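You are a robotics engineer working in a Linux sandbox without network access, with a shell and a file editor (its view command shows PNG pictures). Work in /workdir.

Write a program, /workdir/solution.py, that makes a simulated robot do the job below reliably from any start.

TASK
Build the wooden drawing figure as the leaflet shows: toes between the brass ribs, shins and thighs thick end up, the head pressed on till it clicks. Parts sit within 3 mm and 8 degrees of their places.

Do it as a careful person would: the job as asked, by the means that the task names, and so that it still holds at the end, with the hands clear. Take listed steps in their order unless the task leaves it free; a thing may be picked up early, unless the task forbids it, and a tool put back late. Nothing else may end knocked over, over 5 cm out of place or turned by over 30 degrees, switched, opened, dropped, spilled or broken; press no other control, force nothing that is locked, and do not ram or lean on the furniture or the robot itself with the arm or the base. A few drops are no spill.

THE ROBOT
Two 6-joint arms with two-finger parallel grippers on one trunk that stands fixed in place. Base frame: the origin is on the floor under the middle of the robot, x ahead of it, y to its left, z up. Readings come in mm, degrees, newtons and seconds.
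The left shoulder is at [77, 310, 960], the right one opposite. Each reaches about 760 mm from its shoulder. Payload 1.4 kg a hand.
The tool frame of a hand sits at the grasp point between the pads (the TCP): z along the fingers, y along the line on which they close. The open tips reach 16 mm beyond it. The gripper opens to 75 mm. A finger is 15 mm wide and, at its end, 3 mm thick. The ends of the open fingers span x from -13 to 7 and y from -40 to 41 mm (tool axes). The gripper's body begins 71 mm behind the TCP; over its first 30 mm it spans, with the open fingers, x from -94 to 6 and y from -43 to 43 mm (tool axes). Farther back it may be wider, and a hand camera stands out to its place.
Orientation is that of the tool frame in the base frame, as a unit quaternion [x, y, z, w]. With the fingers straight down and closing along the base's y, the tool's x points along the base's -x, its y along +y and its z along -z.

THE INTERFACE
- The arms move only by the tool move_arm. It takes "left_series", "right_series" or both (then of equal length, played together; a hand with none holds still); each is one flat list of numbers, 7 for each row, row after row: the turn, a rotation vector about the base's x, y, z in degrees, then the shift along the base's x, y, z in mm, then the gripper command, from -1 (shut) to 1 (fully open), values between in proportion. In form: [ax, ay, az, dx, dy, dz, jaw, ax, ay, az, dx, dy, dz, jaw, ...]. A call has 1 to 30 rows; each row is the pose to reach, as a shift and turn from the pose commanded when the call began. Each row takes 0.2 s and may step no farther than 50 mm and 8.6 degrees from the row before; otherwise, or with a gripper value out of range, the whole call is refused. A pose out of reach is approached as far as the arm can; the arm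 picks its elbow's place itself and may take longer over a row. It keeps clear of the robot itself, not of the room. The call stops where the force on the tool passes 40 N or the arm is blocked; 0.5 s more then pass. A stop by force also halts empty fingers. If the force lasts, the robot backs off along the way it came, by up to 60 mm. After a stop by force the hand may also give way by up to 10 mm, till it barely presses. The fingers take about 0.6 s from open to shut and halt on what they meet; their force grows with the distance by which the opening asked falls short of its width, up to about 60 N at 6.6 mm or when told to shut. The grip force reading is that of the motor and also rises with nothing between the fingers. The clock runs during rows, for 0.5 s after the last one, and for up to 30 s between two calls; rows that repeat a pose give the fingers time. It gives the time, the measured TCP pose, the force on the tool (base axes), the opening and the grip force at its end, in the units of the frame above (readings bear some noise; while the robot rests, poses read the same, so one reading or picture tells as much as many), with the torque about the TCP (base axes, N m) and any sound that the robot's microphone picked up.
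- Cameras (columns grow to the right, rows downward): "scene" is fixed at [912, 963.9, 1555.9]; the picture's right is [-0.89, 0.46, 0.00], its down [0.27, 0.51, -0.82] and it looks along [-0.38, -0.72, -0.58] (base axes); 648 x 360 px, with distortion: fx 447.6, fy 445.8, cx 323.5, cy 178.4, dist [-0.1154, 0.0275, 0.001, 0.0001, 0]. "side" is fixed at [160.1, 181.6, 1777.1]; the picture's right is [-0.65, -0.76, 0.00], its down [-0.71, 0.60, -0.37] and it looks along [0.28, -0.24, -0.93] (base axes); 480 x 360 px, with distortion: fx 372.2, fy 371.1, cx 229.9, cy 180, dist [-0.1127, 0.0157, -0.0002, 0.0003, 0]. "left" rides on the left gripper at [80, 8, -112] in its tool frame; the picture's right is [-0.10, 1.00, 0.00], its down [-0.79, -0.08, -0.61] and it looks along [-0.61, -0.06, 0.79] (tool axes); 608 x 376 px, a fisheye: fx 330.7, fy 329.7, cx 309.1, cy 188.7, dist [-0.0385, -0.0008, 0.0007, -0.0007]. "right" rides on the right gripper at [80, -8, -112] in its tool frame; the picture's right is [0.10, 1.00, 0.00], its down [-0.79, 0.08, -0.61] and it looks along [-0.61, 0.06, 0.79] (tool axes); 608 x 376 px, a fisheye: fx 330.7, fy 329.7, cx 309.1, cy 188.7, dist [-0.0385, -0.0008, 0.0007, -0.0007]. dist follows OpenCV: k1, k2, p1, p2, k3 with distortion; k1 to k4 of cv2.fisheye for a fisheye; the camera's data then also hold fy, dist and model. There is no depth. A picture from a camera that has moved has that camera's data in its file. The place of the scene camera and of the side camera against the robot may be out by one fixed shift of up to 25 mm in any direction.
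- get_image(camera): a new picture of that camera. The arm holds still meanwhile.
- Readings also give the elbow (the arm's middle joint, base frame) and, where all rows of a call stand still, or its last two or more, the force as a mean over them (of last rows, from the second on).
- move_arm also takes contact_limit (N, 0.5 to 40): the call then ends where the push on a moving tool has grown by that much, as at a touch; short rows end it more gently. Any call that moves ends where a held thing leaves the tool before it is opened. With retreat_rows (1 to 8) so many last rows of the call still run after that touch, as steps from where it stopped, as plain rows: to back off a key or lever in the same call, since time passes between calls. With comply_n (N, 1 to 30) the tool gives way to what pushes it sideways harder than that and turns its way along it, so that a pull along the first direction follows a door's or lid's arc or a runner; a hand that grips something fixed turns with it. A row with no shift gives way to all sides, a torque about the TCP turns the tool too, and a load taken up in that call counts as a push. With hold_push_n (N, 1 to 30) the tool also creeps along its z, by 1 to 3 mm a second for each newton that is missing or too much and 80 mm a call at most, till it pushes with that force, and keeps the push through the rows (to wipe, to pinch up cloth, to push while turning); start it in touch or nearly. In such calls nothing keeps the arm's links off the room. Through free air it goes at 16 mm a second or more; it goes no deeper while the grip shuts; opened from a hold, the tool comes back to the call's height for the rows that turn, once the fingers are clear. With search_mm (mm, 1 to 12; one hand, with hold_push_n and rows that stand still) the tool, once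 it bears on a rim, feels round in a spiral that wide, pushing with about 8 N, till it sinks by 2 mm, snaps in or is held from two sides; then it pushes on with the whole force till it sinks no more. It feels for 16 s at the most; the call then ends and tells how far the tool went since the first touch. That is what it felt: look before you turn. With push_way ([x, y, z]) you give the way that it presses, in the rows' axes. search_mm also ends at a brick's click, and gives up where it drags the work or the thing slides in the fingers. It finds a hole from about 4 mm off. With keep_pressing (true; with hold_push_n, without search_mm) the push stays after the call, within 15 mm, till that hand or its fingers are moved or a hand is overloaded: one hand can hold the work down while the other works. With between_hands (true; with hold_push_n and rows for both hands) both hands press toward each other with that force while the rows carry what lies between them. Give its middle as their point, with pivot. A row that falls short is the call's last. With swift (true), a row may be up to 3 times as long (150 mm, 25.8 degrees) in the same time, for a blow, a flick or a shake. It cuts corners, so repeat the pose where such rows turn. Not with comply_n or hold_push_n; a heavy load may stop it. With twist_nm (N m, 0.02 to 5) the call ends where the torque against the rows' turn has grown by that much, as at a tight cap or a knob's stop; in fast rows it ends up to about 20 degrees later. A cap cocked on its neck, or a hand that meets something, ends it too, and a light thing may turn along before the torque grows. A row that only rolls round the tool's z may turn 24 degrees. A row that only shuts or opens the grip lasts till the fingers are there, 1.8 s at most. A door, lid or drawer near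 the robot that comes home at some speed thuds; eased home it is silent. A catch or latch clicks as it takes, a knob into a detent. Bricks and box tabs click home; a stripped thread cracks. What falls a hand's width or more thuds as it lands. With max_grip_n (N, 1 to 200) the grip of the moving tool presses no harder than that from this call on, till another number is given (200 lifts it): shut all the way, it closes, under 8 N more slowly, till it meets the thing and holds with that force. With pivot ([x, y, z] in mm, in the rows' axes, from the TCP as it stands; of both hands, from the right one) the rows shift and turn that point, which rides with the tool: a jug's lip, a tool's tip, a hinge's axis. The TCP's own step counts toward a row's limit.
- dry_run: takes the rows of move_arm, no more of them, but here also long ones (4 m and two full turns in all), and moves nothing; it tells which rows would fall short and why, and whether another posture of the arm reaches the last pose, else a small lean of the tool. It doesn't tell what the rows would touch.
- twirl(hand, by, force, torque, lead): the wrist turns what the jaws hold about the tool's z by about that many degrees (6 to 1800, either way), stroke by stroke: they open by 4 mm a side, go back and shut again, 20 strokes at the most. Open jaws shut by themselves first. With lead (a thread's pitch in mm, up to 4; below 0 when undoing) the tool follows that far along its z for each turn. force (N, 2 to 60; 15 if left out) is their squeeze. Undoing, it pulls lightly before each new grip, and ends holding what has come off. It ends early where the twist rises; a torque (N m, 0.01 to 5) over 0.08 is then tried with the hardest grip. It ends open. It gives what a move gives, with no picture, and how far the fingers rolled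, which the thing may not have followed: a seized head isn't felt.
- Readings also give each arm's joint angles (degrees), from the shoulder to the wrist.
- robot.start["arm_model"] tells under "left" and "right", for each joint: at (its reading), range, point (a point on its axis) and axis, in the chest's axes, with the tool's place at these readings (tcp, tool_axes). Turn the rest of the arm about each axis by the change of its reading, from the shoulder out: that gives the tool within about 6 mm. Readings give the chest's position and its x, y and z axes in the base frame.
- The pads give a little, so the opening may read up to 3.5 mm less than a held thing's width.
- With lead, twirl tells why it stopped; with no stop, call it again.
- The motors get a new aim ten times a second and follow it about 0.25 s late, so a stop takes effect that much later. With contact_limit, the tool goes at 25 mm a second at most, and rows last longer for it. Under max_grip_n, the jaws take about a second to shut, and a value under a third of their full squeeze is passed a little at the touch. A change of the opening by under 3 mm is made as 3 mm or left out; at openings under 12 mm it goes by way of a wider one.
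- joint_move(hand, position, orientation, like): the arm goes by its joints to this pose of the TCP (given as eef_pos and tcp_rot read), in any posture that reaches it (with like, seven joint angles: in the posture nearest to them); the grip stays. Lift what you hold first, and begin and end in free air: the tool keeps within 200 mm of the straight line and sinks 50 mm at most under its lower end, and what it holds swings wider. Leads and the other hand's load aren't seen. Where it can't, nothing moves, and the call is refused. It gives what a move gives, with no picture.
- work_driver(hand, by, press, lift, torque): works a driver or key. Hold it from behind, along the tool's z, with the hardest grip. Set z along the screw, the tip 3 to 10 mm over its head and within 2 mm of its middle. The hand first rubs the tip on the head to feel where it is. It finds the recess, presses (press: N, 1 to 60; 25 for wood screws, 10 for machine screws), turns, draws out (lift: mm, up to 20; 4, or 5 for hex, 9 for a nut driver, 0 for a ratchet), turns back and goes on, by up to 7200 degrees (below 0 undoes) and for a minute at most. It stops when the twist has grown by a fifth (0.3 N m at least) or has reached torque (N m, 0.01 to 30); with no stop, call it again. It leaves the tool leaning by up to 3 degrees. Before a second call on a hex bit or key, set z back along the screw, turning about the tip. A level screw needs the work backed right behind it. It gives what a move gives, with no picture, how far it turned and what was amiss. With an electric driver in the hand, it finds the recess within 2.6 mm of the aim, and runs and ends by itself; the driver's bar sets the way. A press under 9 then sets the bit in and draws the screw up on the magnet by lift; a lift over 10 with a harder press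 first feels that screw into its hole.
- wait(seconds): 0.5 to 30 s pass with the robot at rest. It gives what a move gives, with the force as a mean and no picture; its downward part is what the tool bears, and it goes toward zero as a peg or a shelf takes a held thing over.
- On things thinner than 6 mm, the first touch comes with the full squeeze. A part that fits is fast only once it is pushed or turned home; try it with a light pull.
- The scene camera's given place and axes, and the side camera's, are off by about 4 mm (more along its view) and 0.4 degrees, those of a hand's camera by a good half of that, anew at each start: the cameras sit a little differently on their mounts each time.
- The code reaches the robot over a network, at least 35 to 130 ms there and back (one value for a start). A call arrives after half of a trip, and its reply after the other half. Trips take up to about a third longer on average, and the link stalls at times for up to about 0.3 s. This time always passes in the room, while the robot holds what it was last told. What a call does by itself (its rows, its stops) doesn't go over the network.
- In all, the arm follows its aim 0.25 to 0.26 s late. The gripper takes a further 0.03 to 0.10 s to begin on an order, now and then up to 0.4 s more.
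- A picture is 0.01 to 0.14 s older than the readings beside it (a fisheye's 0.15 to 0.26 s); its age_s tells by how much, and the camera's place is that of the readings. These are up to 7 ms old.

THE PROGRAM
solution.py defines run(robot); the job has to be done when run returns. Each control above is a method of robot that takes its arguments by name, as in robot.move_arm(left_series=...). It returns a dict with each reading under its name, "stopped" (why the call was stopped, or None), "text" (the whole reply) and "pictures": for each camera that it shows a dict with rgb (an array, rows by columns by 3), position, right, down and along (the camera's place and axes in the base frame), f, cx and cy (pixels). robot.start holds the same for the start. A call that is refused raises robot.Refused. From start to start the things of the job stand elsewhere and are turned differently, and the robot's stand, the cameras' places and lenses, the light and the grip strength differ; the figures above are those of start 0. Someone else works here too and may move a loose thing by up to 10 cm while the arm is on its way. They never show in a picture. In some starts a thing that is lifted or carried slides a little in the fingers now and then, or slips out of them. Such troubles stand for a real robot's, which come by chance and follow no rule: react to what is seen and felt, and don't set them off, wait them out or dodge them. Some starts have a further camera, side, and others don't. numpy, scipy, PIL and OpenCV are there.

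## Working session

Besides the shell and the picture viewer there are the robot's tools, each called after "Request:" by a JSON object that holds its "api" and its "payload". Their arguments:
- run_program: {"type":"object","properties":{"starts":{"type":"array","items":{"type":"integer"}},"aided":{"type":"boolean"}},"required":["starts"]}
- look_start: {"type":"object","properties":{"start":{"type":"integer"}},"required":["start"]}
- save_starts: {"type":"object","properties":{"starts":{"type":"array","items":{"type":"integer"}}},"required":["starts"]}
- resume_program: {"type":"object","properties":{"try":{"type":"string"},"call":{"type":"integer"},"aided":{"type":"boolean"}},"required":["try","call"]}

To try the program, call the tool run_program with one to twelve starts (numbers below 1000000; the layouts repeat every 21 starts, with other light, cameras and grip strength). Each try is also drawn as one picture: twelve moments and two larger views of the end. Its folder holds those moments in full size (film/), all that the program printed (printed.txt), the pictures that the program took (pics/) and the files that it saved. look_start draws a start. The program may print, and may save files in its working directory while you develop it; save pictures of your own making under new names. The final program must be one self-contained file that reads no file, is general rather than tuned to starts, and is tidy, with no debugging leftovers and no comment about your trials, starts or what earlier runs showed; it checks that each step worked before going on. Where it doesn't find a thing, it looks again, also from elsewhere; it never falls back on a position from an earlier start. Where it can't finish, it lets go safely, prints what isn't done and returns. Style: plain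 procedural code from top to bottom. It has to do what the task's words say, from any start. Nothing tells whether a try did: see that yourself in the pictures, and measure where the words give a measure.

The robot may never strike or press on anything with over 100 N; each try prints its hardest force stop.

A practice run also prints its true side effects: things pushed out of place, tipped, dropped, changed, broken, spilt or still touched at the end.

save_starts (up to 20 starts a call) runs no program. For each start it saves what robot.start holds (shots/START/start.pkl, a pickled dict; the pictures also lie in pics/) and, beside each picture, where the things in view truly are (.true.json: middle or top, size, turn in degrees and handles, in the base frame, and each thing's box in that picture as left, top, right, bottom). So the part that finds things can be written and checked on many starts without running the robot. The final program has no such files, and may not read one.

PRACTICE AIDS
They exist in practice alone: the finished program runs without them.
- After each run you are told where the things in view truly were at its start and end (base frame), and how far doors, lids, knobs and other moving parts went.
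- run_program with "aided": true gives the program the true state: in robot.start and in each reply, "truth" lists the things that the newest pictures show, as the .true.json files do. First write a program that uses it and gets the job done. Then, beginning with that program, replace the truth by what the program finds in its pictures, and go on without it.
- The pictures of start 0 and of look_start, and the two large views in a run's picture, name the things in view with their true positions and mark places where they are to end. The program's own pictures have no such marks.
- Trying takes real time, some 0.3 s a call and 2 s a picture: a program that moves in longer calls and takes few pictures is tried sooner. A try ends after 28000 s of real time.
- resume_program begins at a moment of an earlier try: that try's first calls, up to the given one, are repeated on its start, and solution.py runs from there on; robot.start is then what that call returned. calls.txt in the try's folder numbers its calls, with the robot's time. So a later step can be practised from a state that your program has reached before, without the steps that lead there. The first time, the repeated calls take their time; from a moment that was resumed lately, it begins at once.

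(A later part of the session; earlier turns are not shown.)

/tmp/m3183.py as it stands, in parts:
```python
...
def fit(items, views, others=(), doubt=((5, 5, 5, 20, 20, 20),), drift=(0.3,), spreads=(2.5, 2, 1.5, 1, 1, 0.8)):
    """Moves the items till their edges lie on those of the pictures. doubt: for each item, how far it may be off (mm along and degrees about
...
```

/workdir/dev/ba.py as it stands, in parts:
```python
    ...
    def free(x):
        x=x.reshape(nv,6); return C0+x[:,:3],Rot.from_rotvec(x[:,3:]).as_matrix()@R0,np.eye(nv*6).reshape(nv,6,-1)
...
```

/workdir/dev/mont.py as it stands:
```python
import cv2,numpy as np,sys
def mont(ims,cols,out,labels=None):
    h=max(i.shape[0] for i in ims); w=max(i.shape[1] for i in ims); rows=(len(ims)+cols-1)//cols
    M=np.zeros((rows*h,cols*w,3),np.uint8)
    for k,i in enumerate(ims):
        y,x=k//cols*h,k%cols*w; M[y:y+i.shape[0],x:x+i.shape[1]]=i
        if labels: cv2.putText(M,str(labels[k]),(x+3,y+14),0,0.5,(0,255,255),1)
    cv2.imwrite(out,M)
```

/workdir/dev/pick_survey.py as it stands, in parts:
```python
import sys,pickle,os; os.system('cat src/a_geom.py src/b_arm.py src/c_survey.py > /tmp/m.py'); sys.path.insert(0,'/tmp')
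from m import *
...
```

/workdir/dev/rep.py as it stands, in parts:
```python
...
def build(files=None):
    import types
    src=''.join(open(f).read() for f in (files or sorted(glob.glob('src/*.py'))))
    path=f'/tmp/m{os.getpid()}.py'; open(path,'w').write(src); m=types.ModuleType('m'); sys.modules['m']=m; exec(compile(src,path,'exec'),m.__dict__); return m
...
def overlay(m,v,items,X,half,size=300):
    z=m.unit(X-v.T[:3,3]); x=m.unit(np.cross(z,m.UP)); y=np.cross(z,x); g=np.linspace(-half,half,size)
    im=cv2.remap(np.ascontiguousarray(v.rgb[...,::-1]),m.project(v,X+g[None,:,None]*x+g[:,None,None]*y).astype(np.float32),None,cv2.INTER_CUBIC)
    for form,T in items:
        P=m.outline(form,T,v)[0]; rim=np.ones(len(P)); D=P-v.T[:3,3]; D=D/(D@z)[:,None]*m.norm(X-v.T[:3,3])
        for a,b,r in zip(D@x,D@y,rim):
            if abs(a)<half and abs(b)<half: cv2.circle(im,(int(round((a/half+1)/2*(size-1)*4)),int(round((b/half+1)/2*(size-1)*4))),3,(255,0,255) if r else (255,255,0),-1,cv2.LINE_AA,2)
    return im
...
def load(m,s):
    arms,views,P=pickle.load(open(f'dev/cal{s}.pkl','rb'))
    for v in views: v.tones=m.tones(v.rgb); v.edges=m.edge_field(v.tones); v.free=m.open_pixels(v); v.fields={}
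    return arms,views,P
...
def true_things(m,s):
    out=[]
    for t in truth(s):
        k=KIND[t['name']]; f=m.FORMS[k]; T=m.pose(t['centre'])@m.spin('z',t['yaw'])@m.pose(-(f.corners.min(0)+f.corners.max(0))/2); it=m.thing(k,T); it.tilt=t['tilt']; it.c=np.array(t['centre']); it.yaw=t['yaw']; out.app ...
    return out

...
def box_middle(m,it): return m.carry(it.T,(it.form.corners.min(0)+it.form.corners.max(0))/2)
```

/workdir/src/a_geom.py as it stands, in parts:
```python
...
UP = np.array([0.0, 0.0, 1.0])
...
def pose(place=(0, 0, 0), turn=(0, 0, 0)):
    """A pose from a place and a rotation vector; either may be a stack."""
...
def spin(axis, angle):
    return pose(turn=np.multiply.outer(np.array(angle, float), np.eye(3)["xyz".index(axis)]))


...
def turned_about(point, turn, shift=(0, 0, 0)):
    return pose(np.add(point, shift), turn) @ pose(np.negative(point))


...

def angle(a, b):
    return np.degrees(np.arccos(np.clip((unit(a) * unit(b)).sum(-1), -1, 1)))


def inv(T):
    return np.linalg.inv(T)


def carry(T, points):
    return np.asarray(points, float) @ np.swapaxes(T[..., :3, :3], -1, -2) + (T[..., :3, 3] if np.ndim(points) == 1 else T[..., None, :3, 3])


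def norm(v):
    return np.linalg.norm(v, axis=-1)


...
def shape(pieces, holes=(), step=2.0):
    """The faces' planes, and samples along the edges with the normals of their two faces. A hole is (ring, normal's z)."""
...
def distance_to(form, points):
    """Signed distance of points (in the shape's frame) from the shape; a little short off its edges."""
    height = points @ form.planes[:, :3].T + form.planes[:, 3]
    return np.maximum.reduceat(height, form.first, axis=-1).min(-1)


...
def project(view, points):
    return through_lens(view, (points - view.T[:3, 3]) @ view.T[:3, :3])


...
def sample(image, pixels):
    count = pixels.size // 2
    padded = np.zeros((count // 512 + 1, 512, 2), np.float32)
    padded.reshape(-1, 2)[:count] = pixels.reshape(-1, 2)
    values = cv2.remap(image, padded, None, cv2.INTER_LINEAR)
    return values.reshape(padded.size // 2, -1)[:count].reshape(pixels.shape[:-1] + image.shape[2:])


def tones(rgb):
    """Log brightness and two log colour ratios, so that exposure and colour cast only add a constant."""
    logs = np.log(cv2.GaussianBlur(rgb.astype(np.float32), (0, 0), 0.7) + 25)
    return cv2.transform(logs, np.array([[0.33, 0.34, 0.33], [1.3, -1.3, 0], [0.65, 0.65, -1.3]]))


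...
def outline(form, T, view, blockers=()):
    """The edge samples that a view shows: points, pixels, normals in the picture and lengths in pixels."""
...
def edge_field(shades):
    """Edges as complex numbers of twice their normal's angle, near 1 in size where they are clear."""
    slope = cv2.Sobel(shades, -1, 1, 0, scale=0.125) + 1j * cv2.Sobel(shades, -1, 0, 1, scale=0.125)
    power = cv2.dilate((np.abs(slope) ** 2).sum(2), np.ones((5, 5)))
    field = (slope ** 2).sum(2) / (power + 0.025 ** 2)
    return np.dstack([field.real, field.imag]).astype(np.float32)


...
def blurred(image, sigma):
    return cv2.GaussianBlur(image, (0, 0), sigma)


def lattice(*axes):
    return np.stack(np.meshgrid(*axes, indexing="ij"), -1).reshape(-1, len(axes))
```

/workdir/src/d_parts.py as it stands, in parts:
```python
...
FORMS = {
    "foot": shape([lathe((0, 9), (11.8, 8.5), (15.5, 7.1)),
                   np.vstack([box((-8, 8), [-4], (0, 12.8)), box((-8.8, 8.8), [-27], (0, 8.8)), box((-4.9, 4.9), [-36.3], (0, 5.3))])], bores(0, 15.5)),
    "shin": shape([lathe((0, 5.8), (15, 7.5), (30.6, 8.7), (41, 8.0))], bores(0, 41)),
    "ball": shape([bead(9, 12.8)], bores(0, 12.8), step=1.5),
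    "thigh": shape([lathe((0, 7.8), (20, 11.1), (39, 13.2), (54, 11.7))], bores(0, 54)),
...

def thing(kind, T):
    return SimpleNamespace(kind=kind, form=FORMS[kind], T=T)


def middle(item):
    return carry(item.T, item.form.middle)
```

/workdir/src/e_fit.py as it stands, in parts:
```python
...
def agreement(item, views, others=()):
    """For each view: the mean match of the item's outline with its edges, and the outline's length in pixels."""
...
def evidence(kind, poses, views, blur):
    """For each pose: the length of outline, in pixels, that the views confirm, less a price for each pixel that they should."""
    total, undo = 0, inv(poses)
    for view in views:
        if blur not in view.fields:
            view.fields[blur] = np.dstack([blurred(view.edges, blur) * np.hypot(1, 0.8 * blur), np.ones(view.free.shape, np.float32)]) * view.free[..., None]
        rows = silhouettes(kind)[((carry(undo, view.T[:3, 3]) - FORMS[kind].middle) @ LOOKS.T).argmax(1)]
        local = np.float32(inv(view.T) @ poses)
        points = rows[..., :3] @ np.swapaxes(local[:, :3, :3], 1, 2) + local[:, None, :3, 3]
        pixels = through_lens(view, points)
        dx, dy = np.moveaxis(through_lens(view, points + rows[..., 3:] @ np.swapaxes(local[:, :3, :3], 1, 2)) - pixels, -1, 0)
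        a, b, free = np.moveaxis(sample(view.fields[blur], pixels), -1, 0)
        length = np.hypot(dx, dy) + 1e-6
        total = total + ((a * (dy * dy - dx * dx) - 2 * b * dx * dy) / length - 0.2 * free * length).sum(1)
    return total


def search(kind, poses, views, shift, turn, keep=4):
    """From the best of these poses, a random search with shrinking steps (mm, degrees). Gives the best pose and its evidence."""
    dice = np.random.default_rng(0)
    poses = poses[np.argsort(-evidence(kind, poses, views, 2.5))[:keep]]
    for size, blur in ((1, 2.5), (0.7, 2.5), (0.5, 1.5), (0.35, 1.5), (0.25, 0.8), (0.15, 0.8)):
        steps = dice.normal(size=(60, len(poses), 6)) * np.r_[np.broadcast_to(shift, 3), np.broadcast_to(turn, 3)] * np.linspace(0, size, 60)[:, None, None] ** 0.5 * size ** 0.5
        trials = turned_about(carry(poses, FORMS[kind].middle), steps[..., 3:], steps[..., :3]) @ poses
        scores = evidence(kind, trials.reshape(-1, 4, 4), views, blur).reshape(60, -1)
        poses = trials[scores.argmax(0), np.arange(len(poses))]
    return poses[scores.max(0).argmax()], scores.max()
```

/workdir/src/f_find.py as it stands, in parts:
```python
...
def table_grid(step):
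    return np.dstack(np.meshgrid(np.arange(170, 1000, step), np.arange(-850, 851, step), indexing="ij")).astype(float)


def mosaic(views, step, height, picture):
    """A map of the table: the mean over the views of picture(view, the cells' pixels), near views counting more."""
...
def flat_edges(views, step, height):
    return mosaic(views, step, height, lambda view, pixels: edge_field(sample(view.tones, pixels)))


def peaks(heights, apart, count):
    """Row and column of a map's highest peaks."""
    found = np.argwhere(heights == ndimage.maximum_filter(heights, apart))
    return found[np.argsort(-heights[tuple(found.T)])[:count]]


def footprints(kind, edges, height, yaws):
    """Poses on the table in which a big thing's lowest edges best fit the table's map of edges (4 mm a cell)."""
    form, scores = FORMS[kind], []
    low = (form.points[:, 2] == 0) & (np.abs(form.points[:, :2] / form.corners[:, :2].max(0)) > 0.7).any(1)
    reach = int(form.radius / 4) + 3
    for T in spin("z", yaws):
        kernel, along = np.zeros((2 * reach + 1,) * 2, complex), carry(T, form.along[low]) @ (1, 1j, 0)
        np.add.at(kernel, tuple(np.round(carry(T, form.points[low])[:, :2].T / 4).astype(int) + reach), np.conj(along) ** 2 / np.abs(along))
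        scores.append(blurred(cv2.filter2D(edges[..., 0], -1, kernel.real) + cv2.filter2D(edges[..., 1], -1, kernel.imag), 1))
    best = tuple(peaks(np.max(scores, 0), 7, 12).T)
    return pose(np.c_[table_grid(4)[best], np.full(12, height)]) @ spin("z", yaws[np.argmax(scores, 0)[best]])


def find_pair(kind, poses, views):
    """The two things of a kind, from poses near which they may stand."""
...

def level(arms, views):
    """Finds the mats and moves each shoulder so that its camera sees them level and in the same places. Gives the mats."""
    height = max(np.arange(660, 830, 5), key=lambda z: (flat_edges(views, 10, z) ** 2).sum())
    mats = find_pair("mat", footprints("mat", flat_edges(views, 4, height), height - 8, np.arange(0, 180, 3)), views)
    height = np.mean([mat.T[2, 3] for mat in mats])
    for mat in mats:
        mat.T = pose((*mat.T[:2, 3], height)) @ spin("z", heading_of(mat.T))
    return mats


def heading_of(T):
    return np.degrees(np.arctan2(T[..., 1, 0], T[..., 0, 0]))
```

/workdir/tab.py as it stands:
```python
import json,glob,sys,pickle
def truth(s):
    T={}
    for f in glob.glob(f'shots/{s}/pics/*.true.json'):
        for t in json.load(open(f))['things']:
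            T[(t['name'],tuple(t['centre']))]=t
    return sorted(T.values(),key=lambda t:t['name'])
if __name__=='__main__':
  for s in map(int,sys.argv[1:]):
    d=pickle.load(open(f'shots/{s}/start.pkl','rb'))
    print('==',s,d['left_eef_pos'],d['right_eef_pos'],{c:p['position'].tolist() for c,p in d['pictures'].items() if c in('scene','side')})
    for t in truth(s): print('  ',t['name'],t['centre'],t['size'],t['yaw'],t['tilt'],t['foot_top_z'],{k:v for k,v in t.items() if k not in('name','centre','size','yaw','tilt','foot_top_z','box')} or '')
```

View /tmp/a.png

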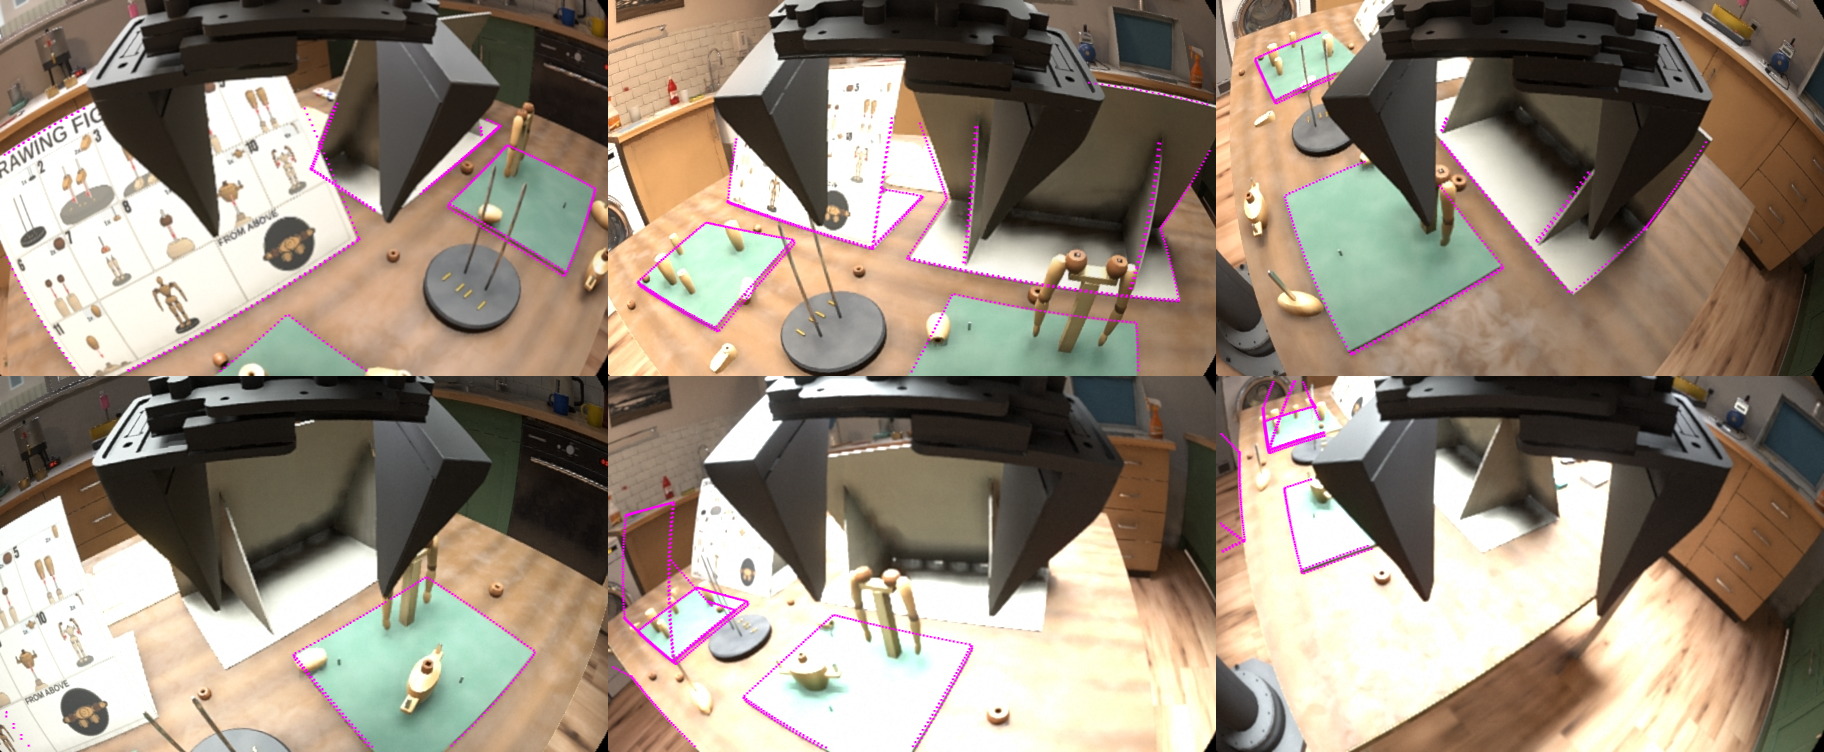

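```bash
cd /workdir && python3 - <<'E'
s=open('src/f_find.py').read()
s=s.replace("7, 12).T)","7, 100).T)").replace("np.full(12, height)","np.full(len(best[0]), height)")
s=s[:s.index('def level(')]
s+='''def level(arms, views):
    """Finds the mats and moves each shoulder so that its camera sees them level and in the same places. Gives the mats."""
    height = max(np.arange(660, 830, 5), key=lambda z: (flat_edges(views, 10, z) ** 2).sum())
    mats = find_pair("mat", footprints("mat", flat_edges(views, 4, height), height - 8, np.arange(0, 180, 3))[:15], views)
    flat = [thing("mat", pose((*mat.T[:2, 3], mats[0].T[2, 3])) @ spin("z", heading_of(mat.T))) for mat in mats]
    for arm in arms:
        own, seen = [view for view in views if view.arm is arm], [thing("mat", mat.T) for mat in mats]
        fit(seen, own, doubt=(10, 10, 10, 1, 1, 1), spreads=(6, 4, 3, 2, 1.5, 1, 1))
        here, there = [np.vstack([carry(mat.T, mat.form.corners) for mat in pair]) for pair in (seen, flat)]
        turn = Rotation.align_vectors(there - there.mean(0), here - here.mean(0))[0].as_rotvec(degrees=True)
        change = turned_about(here.mean(0), turn, there.mean(0) - here.mean(0))
        arm.base = change @ arm.base
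        for view in own:
            view.T, view.hand = change @ view.T, change @ view.hand
    return flat


def find_leaflets(world, views):
    poses = footprints("leaflet", flat_edges(views, 4, world.table), world.table, np.arange(-45, 46, 3))
    poses = poses[poses[:, 0, 3] > min(mat.T[0, 3] for mat in world.mats) + 100]
    return find_pair("leaflet", np.vstack([poses, poses @ spin("z", 180)]), views)


def find_stand(world, views):
    poses = footprints("stand", flat_edges(views, 4, world.table + 12), world.table, np.zeros(1))[:6]
    poses = (poses[:, None] @ spin("z", np.arange(0, 180, 6))).reshape(-1, 4, 4)
    stand = thing("stand", search("stand", poses, views, 3, (0.3, 0.3, 4))[0])
    fit([stand], views, doubt=(5, 5, 5, 0.5, 0.5, 5), drift=0.7)
    either = stand.T @ spin("z", [0, 180])
    stand.T = either[evidence("ribs", either, views, 0.8).argmax()]
    return stand


def surface(world, places):
    """The height of the table or the mat under each place."""
    on_mat = [distance_to(mat.form, carry(inv(mat.T), np.insert(places[..., :2], 2, world.table + 4, -1))) < 0 for mat in world.mats]
    return world.table + 9 * np.any(on_mat, 0)


def blobs(world, views, known):
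    """Places on the table where something small stands out from its surroundings, and how much each cell does."""
    def contrast(view, pixels):
        return sample(np.clip(norm(view.tones - tones(cv2.medianBlur(view.rgb, 41))) / 0.25 - 0.2, 0, 1), pixels)

    grid = table_grid(2)
    relief = surface(world, grid) + 6
    marks = blurred(cv2.morphologyEx(mosaic(views, 2, relief, contrast), cv2.MORPH_OPEN, cv2.getStructuringElement(cv2.MORPH_ELLIPSE, (7, 7))), 2.5)
    spots = np.dstack([grid, relief])[tuple(peaks(marks, 9, 400).T)]
    spots = spots[spots[:, 0] < max(leaflet.T[0, 3] for leaflet in world.leaflets) - 20]
    for item in known:
        spots = spots[distance_to(item.form, carry(inv(item.T), spots - 5 * UP)) > 3]
    return spots[:45]


def best_views(views, point, count):
    """The views that show a point largest."""
    ranked = sorted(views, key=lambda view: norm(view.T[:3, 3] - point))
    return [view for view in ranked if sample(view.free, project(view, point + 10 * np.eye(3))).all()][:count]


def lying(kind, tilts, yaws):
    """Poses of a part with its lowest point at the height 0 and its middle above the origin."""
    form = FORMS[kind]
    turns = np.vstack([spin("z", yaws if any(tilt) or kind not in ROUND else [0]) @ pose(turn=tilt) for tilt in tilts])
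    return pose(np.c_[-carry(turns, form.middle)[:, :2], -carry(turns, form.corners)[..., 2].min(1)]) @ turns


def find_parts(world, views, kinds, known):
    """Tries each kind of part at each blob, and keeps the best fits that don't overlap."""
    spots = [(spot - 6 * UP, best_views(views, spot, 7)) for spot in blobs(world, views, known)]
    spots = [(spot, near, sum(view.f[0] / norm(view.T[:3, 3] - spot) for view in near)) for spot, near in spots if len(near) > 1]
    offsets, candidates = pose(lattice((-4, 0, 4), (-4, 0, 4), [0]))[:, None], []
    for kind in set(kinds):
        rests = lying(kind, RESTS[kind], np.arange(0, 360, 20))
        rough = [evidence(kind, (pose(spot) @ offsets @ rests).reshape(-1, 4, 4), near, 2.5).max() / scale for spot, near, scale in spots]
        for k in np.argsort(rough)[::-1][:4 + 4 * kinds.count(kind)]:
            spot, near, scale = spots[k]
            T, score = search(kind, (pose(spot) @ offsets @ rests).reshape(-1, 4, 4), near, 3, 2 if kind == "rack" else 14)
            candidates.append((score / scale, thing(kind, T), near))
    return candidates
'''
s=s.replace('''def heading_of(T):
    return np.degrees(np.arctan2(T[..., 1, 0], T[..., 0, 0]))
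''','')
open('src/f_find.py','w').write(s)
s=open('src/a_geom.py').read()
s=s.replace('''def angle(a, b):''','''def heading_of(T):
    return np.degrees(np.arctan2(T[..., 1, 0], T[..., 0, 0]))


def angle(a, b):''')
open('src/a_geom.py','w').write(s)
s=open('src/d_parts.py').read()
s=s.replace('''

def thing(kind, T):''','''FORMS["ribs"] = shape(FORMS["stand"].pieces[3:])
ROUND = ("shin", "ball", "thigh", "waist", "head")
UPRIGHT, OVER = (0, 0, 0), (180, 0, 0)
RESTS = {"foot": [UPRIGHT, (0, 90, 0), (0, -90, 0), OVER], "shin": [UPRIGHT, (86, 0, 0), OVER], "ball": [UPRIGHT, (90, 0, 0)],
         "thigh": [UPRIGHT, (83, 0, 0), OVER], "pelvis": [UPRIGHT, (97, 0, 0)], "waist": [UPRIGHT, (90, 0, 0)], "chest": [UPRIGHT, (88, 0, 0)],
         "arm": [(90, 0, 0), (-90, 0, 0)], "head": [UPRIGHT, (86, 0, 0)], "rack": [UPRIGHT]}
KIT = ["foot", "foot", "shin", "shin", "ball", "ball", "thigh", "thigh", "ball", "ball", "pelvis", "waist", "chest", "arm", "arm", "head"]


def thing(kind, T):''')
open('src/d_parts.py','w').write(s)
E
cat > dev/det1.py <<'E'
from rep import *
from types import SimpleNamespace as NS
m=build()
for s in map(int,sys.argv[1:]):
    arms,views,P=load(m,s); t=time.time()
    w=NS(mats=m.level(arms,views)); w.table=w.mats[0].T[2,3]; w.leaflets=m.find_leaflets(w,views); w.stand=m.find_stand(w,views[14:]); t1=time.time()
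    C=m.find_parts(w,views,[k for k in m.KIT if k!='arm']+['rack'],w.leaflets+[w.stand])
    print('start',s,'t %.0f %.0f'%(t1-t,time.time()-t1),'stand',w.stand.T[:3,3],m.heading_of(w.stand.T).round(),[l.T[:2,3].round() for l in w.leaflets])
    for v in views: del v.tones,v.edges,v.fields
    pickle.dump((arms,views,w,C),open(f'dev/det{s}.pkl','wb'))
    TT=true_things(m,s); used=[]
    for sc,it,near in sorted(C,key=lambda c:-c[0]):
        c=m.middle(it); g=[u for u in used if m.norm((u[0]-c)[:2])<(20 if u[1] not in('chest','rack','pelvis') else 35)]
        if g: 
            if len(g[0][2])<4: g[0][2].append(f'{it.kind} {sc:.0f}')
        else: used.append((c,it.kind,[f'{it.kind} {sc:.0f} tilt {m.angle(it.T[:3,2],m.UP):.0f}']))
    for c,k,l in used[:20]:
        tt=min(TT,key=lambda x:m.norm((x.c-c)[:2])); print('  ',c.round(),l,(tt.kind,tt.tilt) if m.norm((tt.c-c)[:2])<40 else '')
E
python3 dev/det1.py 0 > /tmp/c1.txt & python3 dev/det1.py 18 > /tmp/c2.txt; wait; cat /tmp/c1.txt /tmp/c2.txt
```

```text
start 0 t 6 9 stand [474.95 -86.15 719.42] 174.0 [array([739., 161.]), array([ 734., -315.])]
   [ 538. -349.  808.] ['rack 132 tilt 2', 'shin 17', 'waist 14', 'ball 10'] ('arm', 4)
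   [405. 224. 755.] ['thigh 58 tilt 1', 'shin 15', 'head 14', 'ball 11'] ('thigh', 0)
   [541. 175. 755.] ['thigh 58 tilt 0', 'shin 16', 'head 14', 'waist 14'] ('thigh', 0)
   [364.  12. 726.] ['foot 45 tilt 2', 'shin 27', 'thigh 11', 'ball 7'] ('foot', 0)
   [468.  71. 733.] ['foot 44 tilt 30', 'foot 40', 'thigh 24', 'shin 23'] ('foot', 33)
   [ 347. -369.  733.] ['pelvis 42 tilt 5', 'foot 19', 'thigh 19', 'waist 13'] ('pelvis', 0)
   [ 323. -217.  746.] ['chest 38 tilt 2', 'thigh 6', 'chest 5', 'head 5'] ('chest', 0)
   [414. 164. 749.] ['shin 34 tilt 1', 'ball 7', 'waist 3', 'head 2'] ('shin', 0)
   [464. 294. 750.] ['shin 33 tilt 1', 'ball 10'] ('shin', 0)
   [ 520. -204.  742.] ['head 32 tilt 83', 'waist 10', 'thigh 7', 'foot 6'] 
   [369. 288. 736.] ['ball 23 tilt 10', 'waist 14', 'thigh 13'] ('ball', 0)
   [ 459. -186.  731.] ['pelvis 22 tilt 96'] 
   [653.  60. 726.] ['foot 22 tilt 66'] 
   [651.  36. 727.] ['foot 19 tilt 67', 'chest -11'] 
   [601. 102. 737.] ['pelvis 18 tilt 101'] 
   [ 687. -434.  732.] ['pelvis 15 tilt 82', 'foot 8', 'ball -3', 'chest -21'] 
   [310. 261. 726.] ['ball 14 tilt 5'] ('ball', 0)
   [663. 367. 730.] ['pelvis 10 tilt 90', 'ball 3', 'rack -79'] 
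   [585. -55. 724.] ['ball 10 tilt 9'] ('ball', 0)
   [ 617. -303.  727.] ['waist 10 tilt 3', 'ball -1'] ('waist', 0)
start 18 t 7 9 stand [539.38 208.07 719.46] 78.0 [array([785., -64.]), array([760., 457.])]
   [595. -89. 809.] ['rack 157 tilt 0', 'shin 11', 'ball 10', 'thigh 6'] ('arm', 4)
   [392. 140. 737.] ['pelvis 62 tilt 2', 'foot 28', 'thigh 20', 'shin 13'] ('pelvis', 0)
   [454. 455. 757.] ['thigh 53 tilt 1', 'shin 17', 'head 12', 'ball 11'] ('thigh', 0)
   [595. 395. 757.] ['thigh 46 tilt 2', 'shin 16', 'waist 15', 'ball 15'] ('thigh', 0)
   [525. 479. 750.] ['shin 36 tilt 0', 'ball 11', 'thigh 8', 'waist 7'] ('shin', 0)
   [504. -15. 753.] ['chest 34 tilt 3', 'foot 11', 'waist 4', 'shin 3'] ('chest', 0)
   [455. 395. 750.] ['shin 32 tilt 1', 'ball 8', 'thigh 6', 'head 2'] ('shin', 0)
   [623.  53. 742.] ['head 25 tilt 89', 'foot 14', 'thigh 11', 'waist 10'] 
   [417. 587. 725.] ['foot 24 tilt 170', 'shin 9', 'ball 3', 'thigh -0'] ('foot', 0)
   [623. 551. 737.] ['pelvis 22 tilt 98'] 
   [ 532. -248.  727.] ['waist 19 tilt 4', 'head 6', 'ball 4'] ('waist', 0)
   [643. 451. 732.] ['foot 18 tilt 160', 'shin 18', 'thigh 14', 'head 2'] 
   [581. 334. 736.] ['ball 14 tilt 17', 'waist 5'] ('ball', 0)
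   [643. 506. 736.] ['thigh 12 tilt 87', 'shin 12', 'foot 7', 'chest -18'] 
   [520. 290. 726.] ['foot 12 tilt 156', 'thigh 7', 'shin 5', 'pelvis -2'] 
   [408. 429. 740.] ['foot 10 tilt 96'] 
   [422. 395. 736.] ['foot 9 tilt 96', 'rack -87'] ('shin', 0)
   [361. 308. 728.] ['ball 9 tilt 91'] ('ball', 0)
   [564. 296. 732.] ['pelvis 9 tilt 97'] ('ball', 0)
   [667. 186. 726.] ['ball 8 tilt 81'] ('ball', 0)
```

```bash
cd /workdir && python3 - <<'E'
s=open('src/e_fit.py').read()
s=s.replace("view.fields[blur] = np.dstack([blurred(view.edges, blur) * np.hypot(1, 0.8 * blur), np.ones(view.free.shape, np.float32)]) * view.free[..., None]",
"view.fields[blur] = blurred(np.dstack([view.edges * view.free[..., None] * (1 + 0.64 * blur ** 2) ** 0.5, view.free]), blur)")
s=s.replace('''def search(kind''','''def without(views, items):
    """Copies of the views in which the outlines of these things don't count."""
    copies = [SimpleNamespace(**vars(view) | {"free": view.free.copy(), "fields": {}}) for view in views]
    for view in copies:
        for item in items:
            _, pixels, normals, lengths = outline(item.form, item.T, view)
            half = normals[:, ::-1] * (1, -1) * lengths[:, None] / 2
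            cv2.polylines(view.free, np.int32(np.stack([pixels - half, pixels + half], 1) + 0.5), False, 0, 3)
    return copies


def search(kind''')
open('src/e_fit.py','w').write(s)
s=open('src/f_find.py').read()
s=s[:s.index('def find_parts(')]
s=s.replace("return spots[:45]","return spots[:60]")
s+='''def overlap(a, b):
    """How deep two things seem to be in each other."""
    return -min(distance_to(p.form, carry(inv(p.T) @ q.T, np.vstack([q.form.cloud, q.form.middle]))).min() for p, q in ((a, b), (b, a)))


def height_over(world, item):
    points = carry(item.T, item.form.cloud)
    return (points[:, 2] - surface(world, points)).min()


def find_parts(world, views, kinds, known):
    """Tries each kind of part at each blob, and keeps the best fits that don't overlap."""
    spots, views = blobs(world, views, known) - 6 * UP, without(views, world.mats + known)
    spots = [(spot, near, sum(view.f[0] / norm(view.T[:3, 3] - spot) for view in near)) for spot in spots if len(near := best_views(views, spot, 8)) > 1]
    offsets, candidates, found = pose(lattice((-4, 0, 4), (-4, 0, 4), [0]))[:, None], [], []
    for kind in sorted(set(kinds)):
        rests = (offsets @ lying(kind, RESTS[kind], np.arange(0, 360, 20))).reshape(-1, 4, 4)
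        rough = [evidence(kind, pose(spot) @ rests, near, 2.5).max() / scale for spot, near, scale in spots]
        for k in np.argsort(rough)[::-1][:6 + 5 * kinds.count(kind)]:
            spot, near, scale = spots[k]
            item = thing(kind, search(kind, pose(spot) @ rests, near, 3, 2 if kind == "rack" else 14)[0])
            fit([item], near, spreads=(1.5, 1, 1))
            if abs(height_over(world, item)) < 5:
                candidates.append((evidence(kind, item.T[None], near, 0.8)[0] / scale, item))
    for score, item in sorted(candidates, key=lambda entry: -entry[0]):
        item.score = score
        if score > 0 and all(overlap(item, other) < 2.5 for other in found + known):
            found.append(item)
    return found
'''
open('src/f_find.py','w').write(s)
E
cat > dev/det1.py <<'E'
from rep import *
from types import SimpleNamespace as NS
m=build()
for s in map(int,sys.argv[1:]):
    arms,views,P=load(m,s); t=time.time()
    w=NS(mats=m.level(arms,views)); w.table=w.mats[0].T[2,3]; w.leaflets=m.find_leaflets(w,views); w.stand=m.find_stand(w,views[14:]); t1=time.time()
    C=m.find_parts(w,views,[k for k in m.KIT if k!='arm']+['rack'],w.leaflets+[w.stand])
    TT=[x for x in true_things(m,s) if x.kind!='arm']
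    A=[(box_middle(m,it)[:2],x.c[:2]) for it in C for x in TT if x.kind==it.kind=='thigh' or x.kind==it.kind=='shin' or x.kind==it.kind=='chest' or x.kind==it.kind=='pelvis' if m.norm((box_middle(m,it)-x.c)[:2])<40]
    M=cv2.estimateAffinePartial2D(*map(np.array,zip(*A)))[0]; al=lambda it:M@np.r_[box_middle(m,it)[:2],1]
    st=[x for x in TT if x.kind=='stand'][0]
    line=''; 
    for it in C[:19]:
        x=min(TT,key=lambda x:m.norm(x.c[:2]-al(it))); d=m.norm(x.c[:2]-al(it)); tilt=m.angle(it.T[:3,2],m.UP); it.ok=d<6 and x.kind==it.kind
        if it.kind in('ball','waist'): tilt=min(tilt,180-tilt)
        if it.ok: x.found=1; line+=f' {it.kind}{it.score:.0f}'+(f'(T{tilt:.0f}/{x.tilt})' if abs(tilt-x.tilt)>10 else '')
        elif it.kind in('head','rack'): line+=f' {it.kind}{it.score:.0f}(T{tilt:.0f})'
        else: line+=f' !!{it.kind}{it.score:.0f}({x.kind if d<25 else al(it).round()})'
    print('start',s,'t %.0f %.0f'%(t1-t,time.time()-t1),'stand',(al(w.stand)-st.c[:2]).round(),((m.heading_of(w.stand.T)-st.yaw+90)%360-90).round(),[l.T[:2,3].round().tolist() for l in w.leaflets],'MISSED',[(x.kind,x.c[:2].tolist()) for x in TT if not hasattr(x,'found') and x.kind!='stand'],'\n  ',line)
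    for v in views: del v.tones,v.edges,v.fields
    pickle.dump((arms,views,w,C),open(f'dev/det{s}.pkl','wb'))
E
cat > dev/all.sh <<'E'
export OMP_NUM_THREADS=1 OPENBLAS_NUM_THREADS=1
python3 $1 0 1 2 3 4 5 6 7 > /tmp/c1.txt 2>&1 & python3 $1 8 9 10 12 13 18 19 20 > /tmp/c2.txt 2>&1; wait; cat /tmp/c1.txt /tmp/c2.txt
E
sh dev/all.sh dev/det1.py
```

```text
start 0 t 6 12 stand [-0.  1.] -0.0 [[739.0, 161.0], [734.0, -315.0]] MISSED [] 
    rack143(T0) pelvis66 thigh57 thigh51 foot43 chest43 head35(T81) foot32(T161/33) shin32 shin30 ball22 !!pelvis14([ 711. -429.]) !!pelvis13([ 421. -146.]) ball12 waist11 ball8 !!foot2([653.  44.]) ball1(T20/80) !!shin0([ 692. -207.])
start 1 t 6 13 stand [-0.  1.] -2.0 [[671.0, 320.0], [672.0, -234.0]] MISSED [('foot', [549.0, 304.0])] 
    rack143(T0) pelvis85 thigh56 thigh54 foot36 shin35 head34(T87) shin28 chest23 ball10 ball9 !!foot9([593. 126.]) !!shin9(foot) ball8(T3/100) waist6 ball5 !!shin5([ 659. -366.]) !!foot5([ 629. -347.]) !!foot3([ 629. -101.])
start 2 t 6 12 stand [-0.  1.] -1.0 [[783.0, -386.0], [785.0, 123.0]] MISSED [] 
    rack153(T0) pelvis73 thigh61 chest55 thigh50 foot48 shin36 shin35 waist34(T3/180) foot30(T167/0) !!pelvis25([ 366. -707.]) ball21 !!pelvis13([ 759. -473.]) ball9 !!thigh8([170. 711.]) ball8 ball6 !!shin6([ 728. -247.])
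start 3 t 6 11 stand [1. 1.] -2.0 [[693.0, 221.0], [674.0, -280.0]] MISSED [] 
    rack134(T0) pelvis80 thigh56 thigh52 chest50 foot45 waist43 foot37(T166/0) shin37 shin32 ball10 ball8 ball8 ball6 !!foot6([ 639. -415.]) rack6(T1) !!foot4([ 614. -420.]) !!shin3([ 629. -151.]) !!shin2([397. 607.])
start 4 t 6 12 stand [0. 0.] 0.0 [[679.0, 121.0], [682.0, -322.0]] MISSED [] 
    rack124(T0) chest77 pelvis67 thigh58 thigh56 shin39 foot33 shin33 head30(T2) waist27 ball22 foot20(T29/39) ball14 ball11(T13/122) ball9 !!foot5([ 619. -469.]) !!foot4([ 342. -406.]) !!shin3([ 641. -468.]) !!shin3([ 601. -224.])
start 5 t 6 13 stand [ 88. -28.] 1.0 [[727.0, 224.0], [742.0, -311.0]] MISSED [] 
    rack145(T0) chest63 pelvis61 thigh60 thigh47 foot45 foot43 shin42 head40(T0) waist35 shin34 ball22 ball20 ball10 ball9 !!pelvis7([198. 853.]) !!shin4([ 695. -201.]) !!shin3([ 684. -465.]) !!foot1([ 547. -704.])
start 6 t 6 12 stand [-0.  1.] -1.0 [[698.0, 117.0], [720.0, -386.0]] MISSED [('ball', [433.0, 224.0]), ('pelvis', [335.0, -184.0])] 
    rack148(T0) thigh59 thigh54 waist46 chest40 shin38 foot37(T167/0) foot36(T167/0) shin32 head26(T74) ball23 !!pelvis18([ 645. -507.]) !!thigh10(pelvis) ball10 ball9 !!foot8([ 705. -517.]) !!pelvis7([ 702. -546.]) !!thigh4([ 530. -756.]) !!ball2([ 649. -579.])
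start 7 t 7 12 stand [1. 1.] 1.0 [[766.0, 183.0], [781.0, -269.0]] MISSED [('foot', [540.0, 420.0])] 
    rack170(T0) pelvis79 chest60 thigh55 thigh52 shin40 head33(T1) foot32(T168/0) shin31 waist30 ball19 ball12 ball11 ball11 !!shin10(foot) !!foot3([ 769. -400.]) !!foot2([320. 374.])
start 8 t 6 12 stand [ 1. -0.] 1.0 [[735.0, 124.0], [732.0, -377.0]] MISSED [('chest', [341.0, -403.0])] 
    rack186(T0) pelvis82 thigh62 thigh58 waist44 head38(T88) shin37 shin36 foot34(T167/0) foot22(T142/43) !!foot14([ 689. -518.]) ball10 ball9 ball7 !!foot6([ 663. -519.]) ball6 head5(T92) !!ball5([ 651. -579.]) !!foot5([ 323. -421.])
start 9 t 6 12 stand [56.  1.] 1.0 [[694.0, 148.0], [693.0, -327.0]] MISSED [('ball', [539.0, 178.0])] 
    rack110(T0) pelvis87 thigh61 thigh53 !!pelvis43([ 653. -491.]) waist41 shin34 foot34 shin34 head33(T91) foot33 chest21 ball11 ball9 ball9 !!shin6([ 617. -470.]) !!foot4([ 630. -218.]) !!waist2([ 605. -528.])
start 10 t 6 12 stand [0. 0.] 1.0 [[748.0, 225.0], [743.0, -322.0]] MISSED [] 
    rack172(T0) pelvis98 thigh59 thigh52 chest45 foot35(T167/0) foot34 shin32 shin31 head28(T84) waist23(T79/99) ball22 ball9 !!foot9([ 669. -470.]) ball6 ball6(T83/0) !!ball3([ 651. -530.]) !!ball1([ 615. -383.])
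start 12 t 6 12 stand [-0.  1.] -0.0 [[789.0, 180.0], [783.0, -280.0]] MISSED [('ball', [407.0, 178.0]), ('chest', [483.0, -495.0])] 
    rack161(T0) pelvis80 thigh54 thigh52 foot42 waist39 shin38 foot38 head35(T1) shin34 !!pelvis20([ 792. -362.]) !!pelvis19([ 762. -124.]) !!pelvis13([ 738. -445.]) ball13 !!pelvis10([ 364. -599.]) ball8 ball7 !!foot2([ 776. -130.]) !!shin0([ 696. -467.])
start 13 t 6 13 stand [1. 3.] 0.0 [[759.0, -183.0], [778.0, 337.0]] MISSED [('waist', [577.0, -316.0]), ('ball', [649.0, 191.0]), ('foot', [466.0, 492.0])] 
    rack148(T0) pelvis78 chest55 thigh53 thigh48 foot48 head41(T87) !!pelvis36([ 760. -333.]) shin32 shin31 ball21(T11/0) !!shin14(foot) ball6(T88/0) ball6 !!shin3([530. 707.]) !!shin0([560. 839.])
start 18 t 6 13 stand [2. 4.] 1.0 [[785.0, -64.0], [760.0, 457.0]] MISSED [('foot', [426.0, 578.0]), ('foot', [603.0, 628.0])] 
    rack126(T0) pelvis66 thigh50 thigh36 chest32 shin31 shin29 head18(T79) waist16(T10/0) ball14 ball7 ball6 ball6 !!shin5(foot) !!thigh4([615. 806.]) !!foot1([319. 705.])
start 19 t 6 13 stand [-0.  1.] -0.0 [[794.0, 360.0], [786.0, -173.0]] MISSED [] 
    rack166(T0) pelvis80 thigh59 shin42 shin37 chest37 thigh36 foot34(T167/0) foot29 head27(T81) waist22 !!pelvis16([ 728. -343.]) ball15(T12/0) ball8 ball7(T69/0) !!thigh4([ 752. -311.]) ball2 !!shin2([166. 747.]) !!thigh1([527. 711.])
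start 20 t 6 12 stand [1. 1.] -0.0 [[724.0, 234.0], [729.0, -229.0]] MISSED [('foot', [601.0, 320.0])] 
    rack140(T0) pelvis84 thigh63 thigh53 waist45 shin43 shin34 chest30 foot27 !!foot18([171. 738.]) !!shin15(foot) ball13 ball9 ball8(T83/0) ball7 !!thigh5([172. 752.]) !!shin3(thigh) !!thigh1([ 685. -358.])
```

```bash
cd /workdir && cat >> dev/rep.py <<'E'
def loaddet(m,s):
    arms,views,w,C=pickle.load(open(f'dev/det{s}.pkl','rb'))
    for v in views: v.tones=m.tones(v.rgb); v.edges=m.edge_field(v.tones); v.fields={}
    for it in C+w.mats+w.leaflets+[w.stand]: it.form=m.FORMS[it.kind]
    TT=[x for x in true_things(m,s)]
    A=[(x.c[:2],box_middle(m,it)[:2]) for it in C for x in TT if x.kind==it.kind and x.kind in('thigh','shin','chest','pelvis','waist') and it.score>15 and m.norm((box_middle(m,it)-x.c)[:2])<40]
    M=cv2.estimateAffinePartial2D(*map(np.array,zip(*A)))[0]
    for x in TT:
        c=np.r_[M@np.r_[x.c[:2],1],x.c[2]-730+w.table]; x.T=m.turned_about(x.c,(0,0,np.degrees(np.arctan2(M[1,0],M[0,0]))),c-x.c)@x.T; x.c0=x.c; x.c=c
    return arms,views,w,C,TT
E
cat > /tmp/v.py <<'E'
import sys; sys.path.insert(0,'/workdir/dev')
from rep import *
m=build(); ims=[]; lab=[]
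for s,k,xy in ((6,'pelvis',(335,-184)),(8,'chest',(341,-403)),(12,'chest',(483,-495)),(6,'ball',(433,224)),(13,'waist',(577,-316)),(13,'foot',(466,492)),(7,'foot',(540,420)),(19,'foot',None)):
    arms,views,w,C,TT=loaddet(m,s); x=min([x for x in TT if x.kind==k],key=lambda x:m.norm(x.c0[:2]-xy) if xy else 0)
    sp=m.blobs(w,views,w.leaflets+[w.stand]); d=m.norm((sp-m.middle(x))[:,:2]); near=m.best_views(views,sp[d.argmin()],8)
    print(s,k,'spot rank',d.argmin(),'dist',d.min().round(),'ev at truth',m.evidence(k,x.T[None],near,.8)/sum(330/m.norm(v.T[:3,3]-x.c) for v in near),m.agreement(x,near)[:,0])
    for v in m.best_views(views,m.middle(x),6):
        ims.append(overlay(m,v,[(x.form,x.T)] if not x.tilt else [],m.middle(x),max(30,x.form.radius*.9),230)); lab.append(f'{s} {k}')
mont(ims,6,'/tmp/a.png',lab)
E
python3 /tmp/v.py
```

```text
6 pelvis spot rank 5 dist 14.0 ev at truth [69.62] [0.66 0.54 0.6  0.55 0.54 0.52 0.5  0.58]
8 chest spot rank 15 dist 19.0 ev at truth [-46.27] [0.15 0.19 0.13 0.12 0.14 0.14 0.2  0.17]
12 chest spot rank 16 dist 15.0 ev at truth [28.64] [0.47 0.43 0.37 0.34 0.36 0.35 0.36 0.36]
6 ball spot rank 9 dist 2.0 ev at truth [11.94] [0.6  0.55 0.3  0.43 0.56 0.32 0.46 0.52]
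13 waist spot rank 9 dist 5.0 ev at truth [2.82] [ 0.48  0.41  0.36  0.47  0.38  0.08 -0.06  0.32]
13 foot spot rank 16 dist 11.0 ev at truth [27.07] [0.66 0.14 0.66 0.6  0.57 0.45 0.47 0.39]
7 foot spot rank 19 dist 12.0 ev at truth [26.08] [0.57 0.6  0.59 0.56 0.47 0.41 0.44 0.38]
19 foot spot rank 0 dist 5.0 ev at truth [18.42] [0.59 0.68 0.52 0.45 0.57 0.52 0.23 0.28]
```

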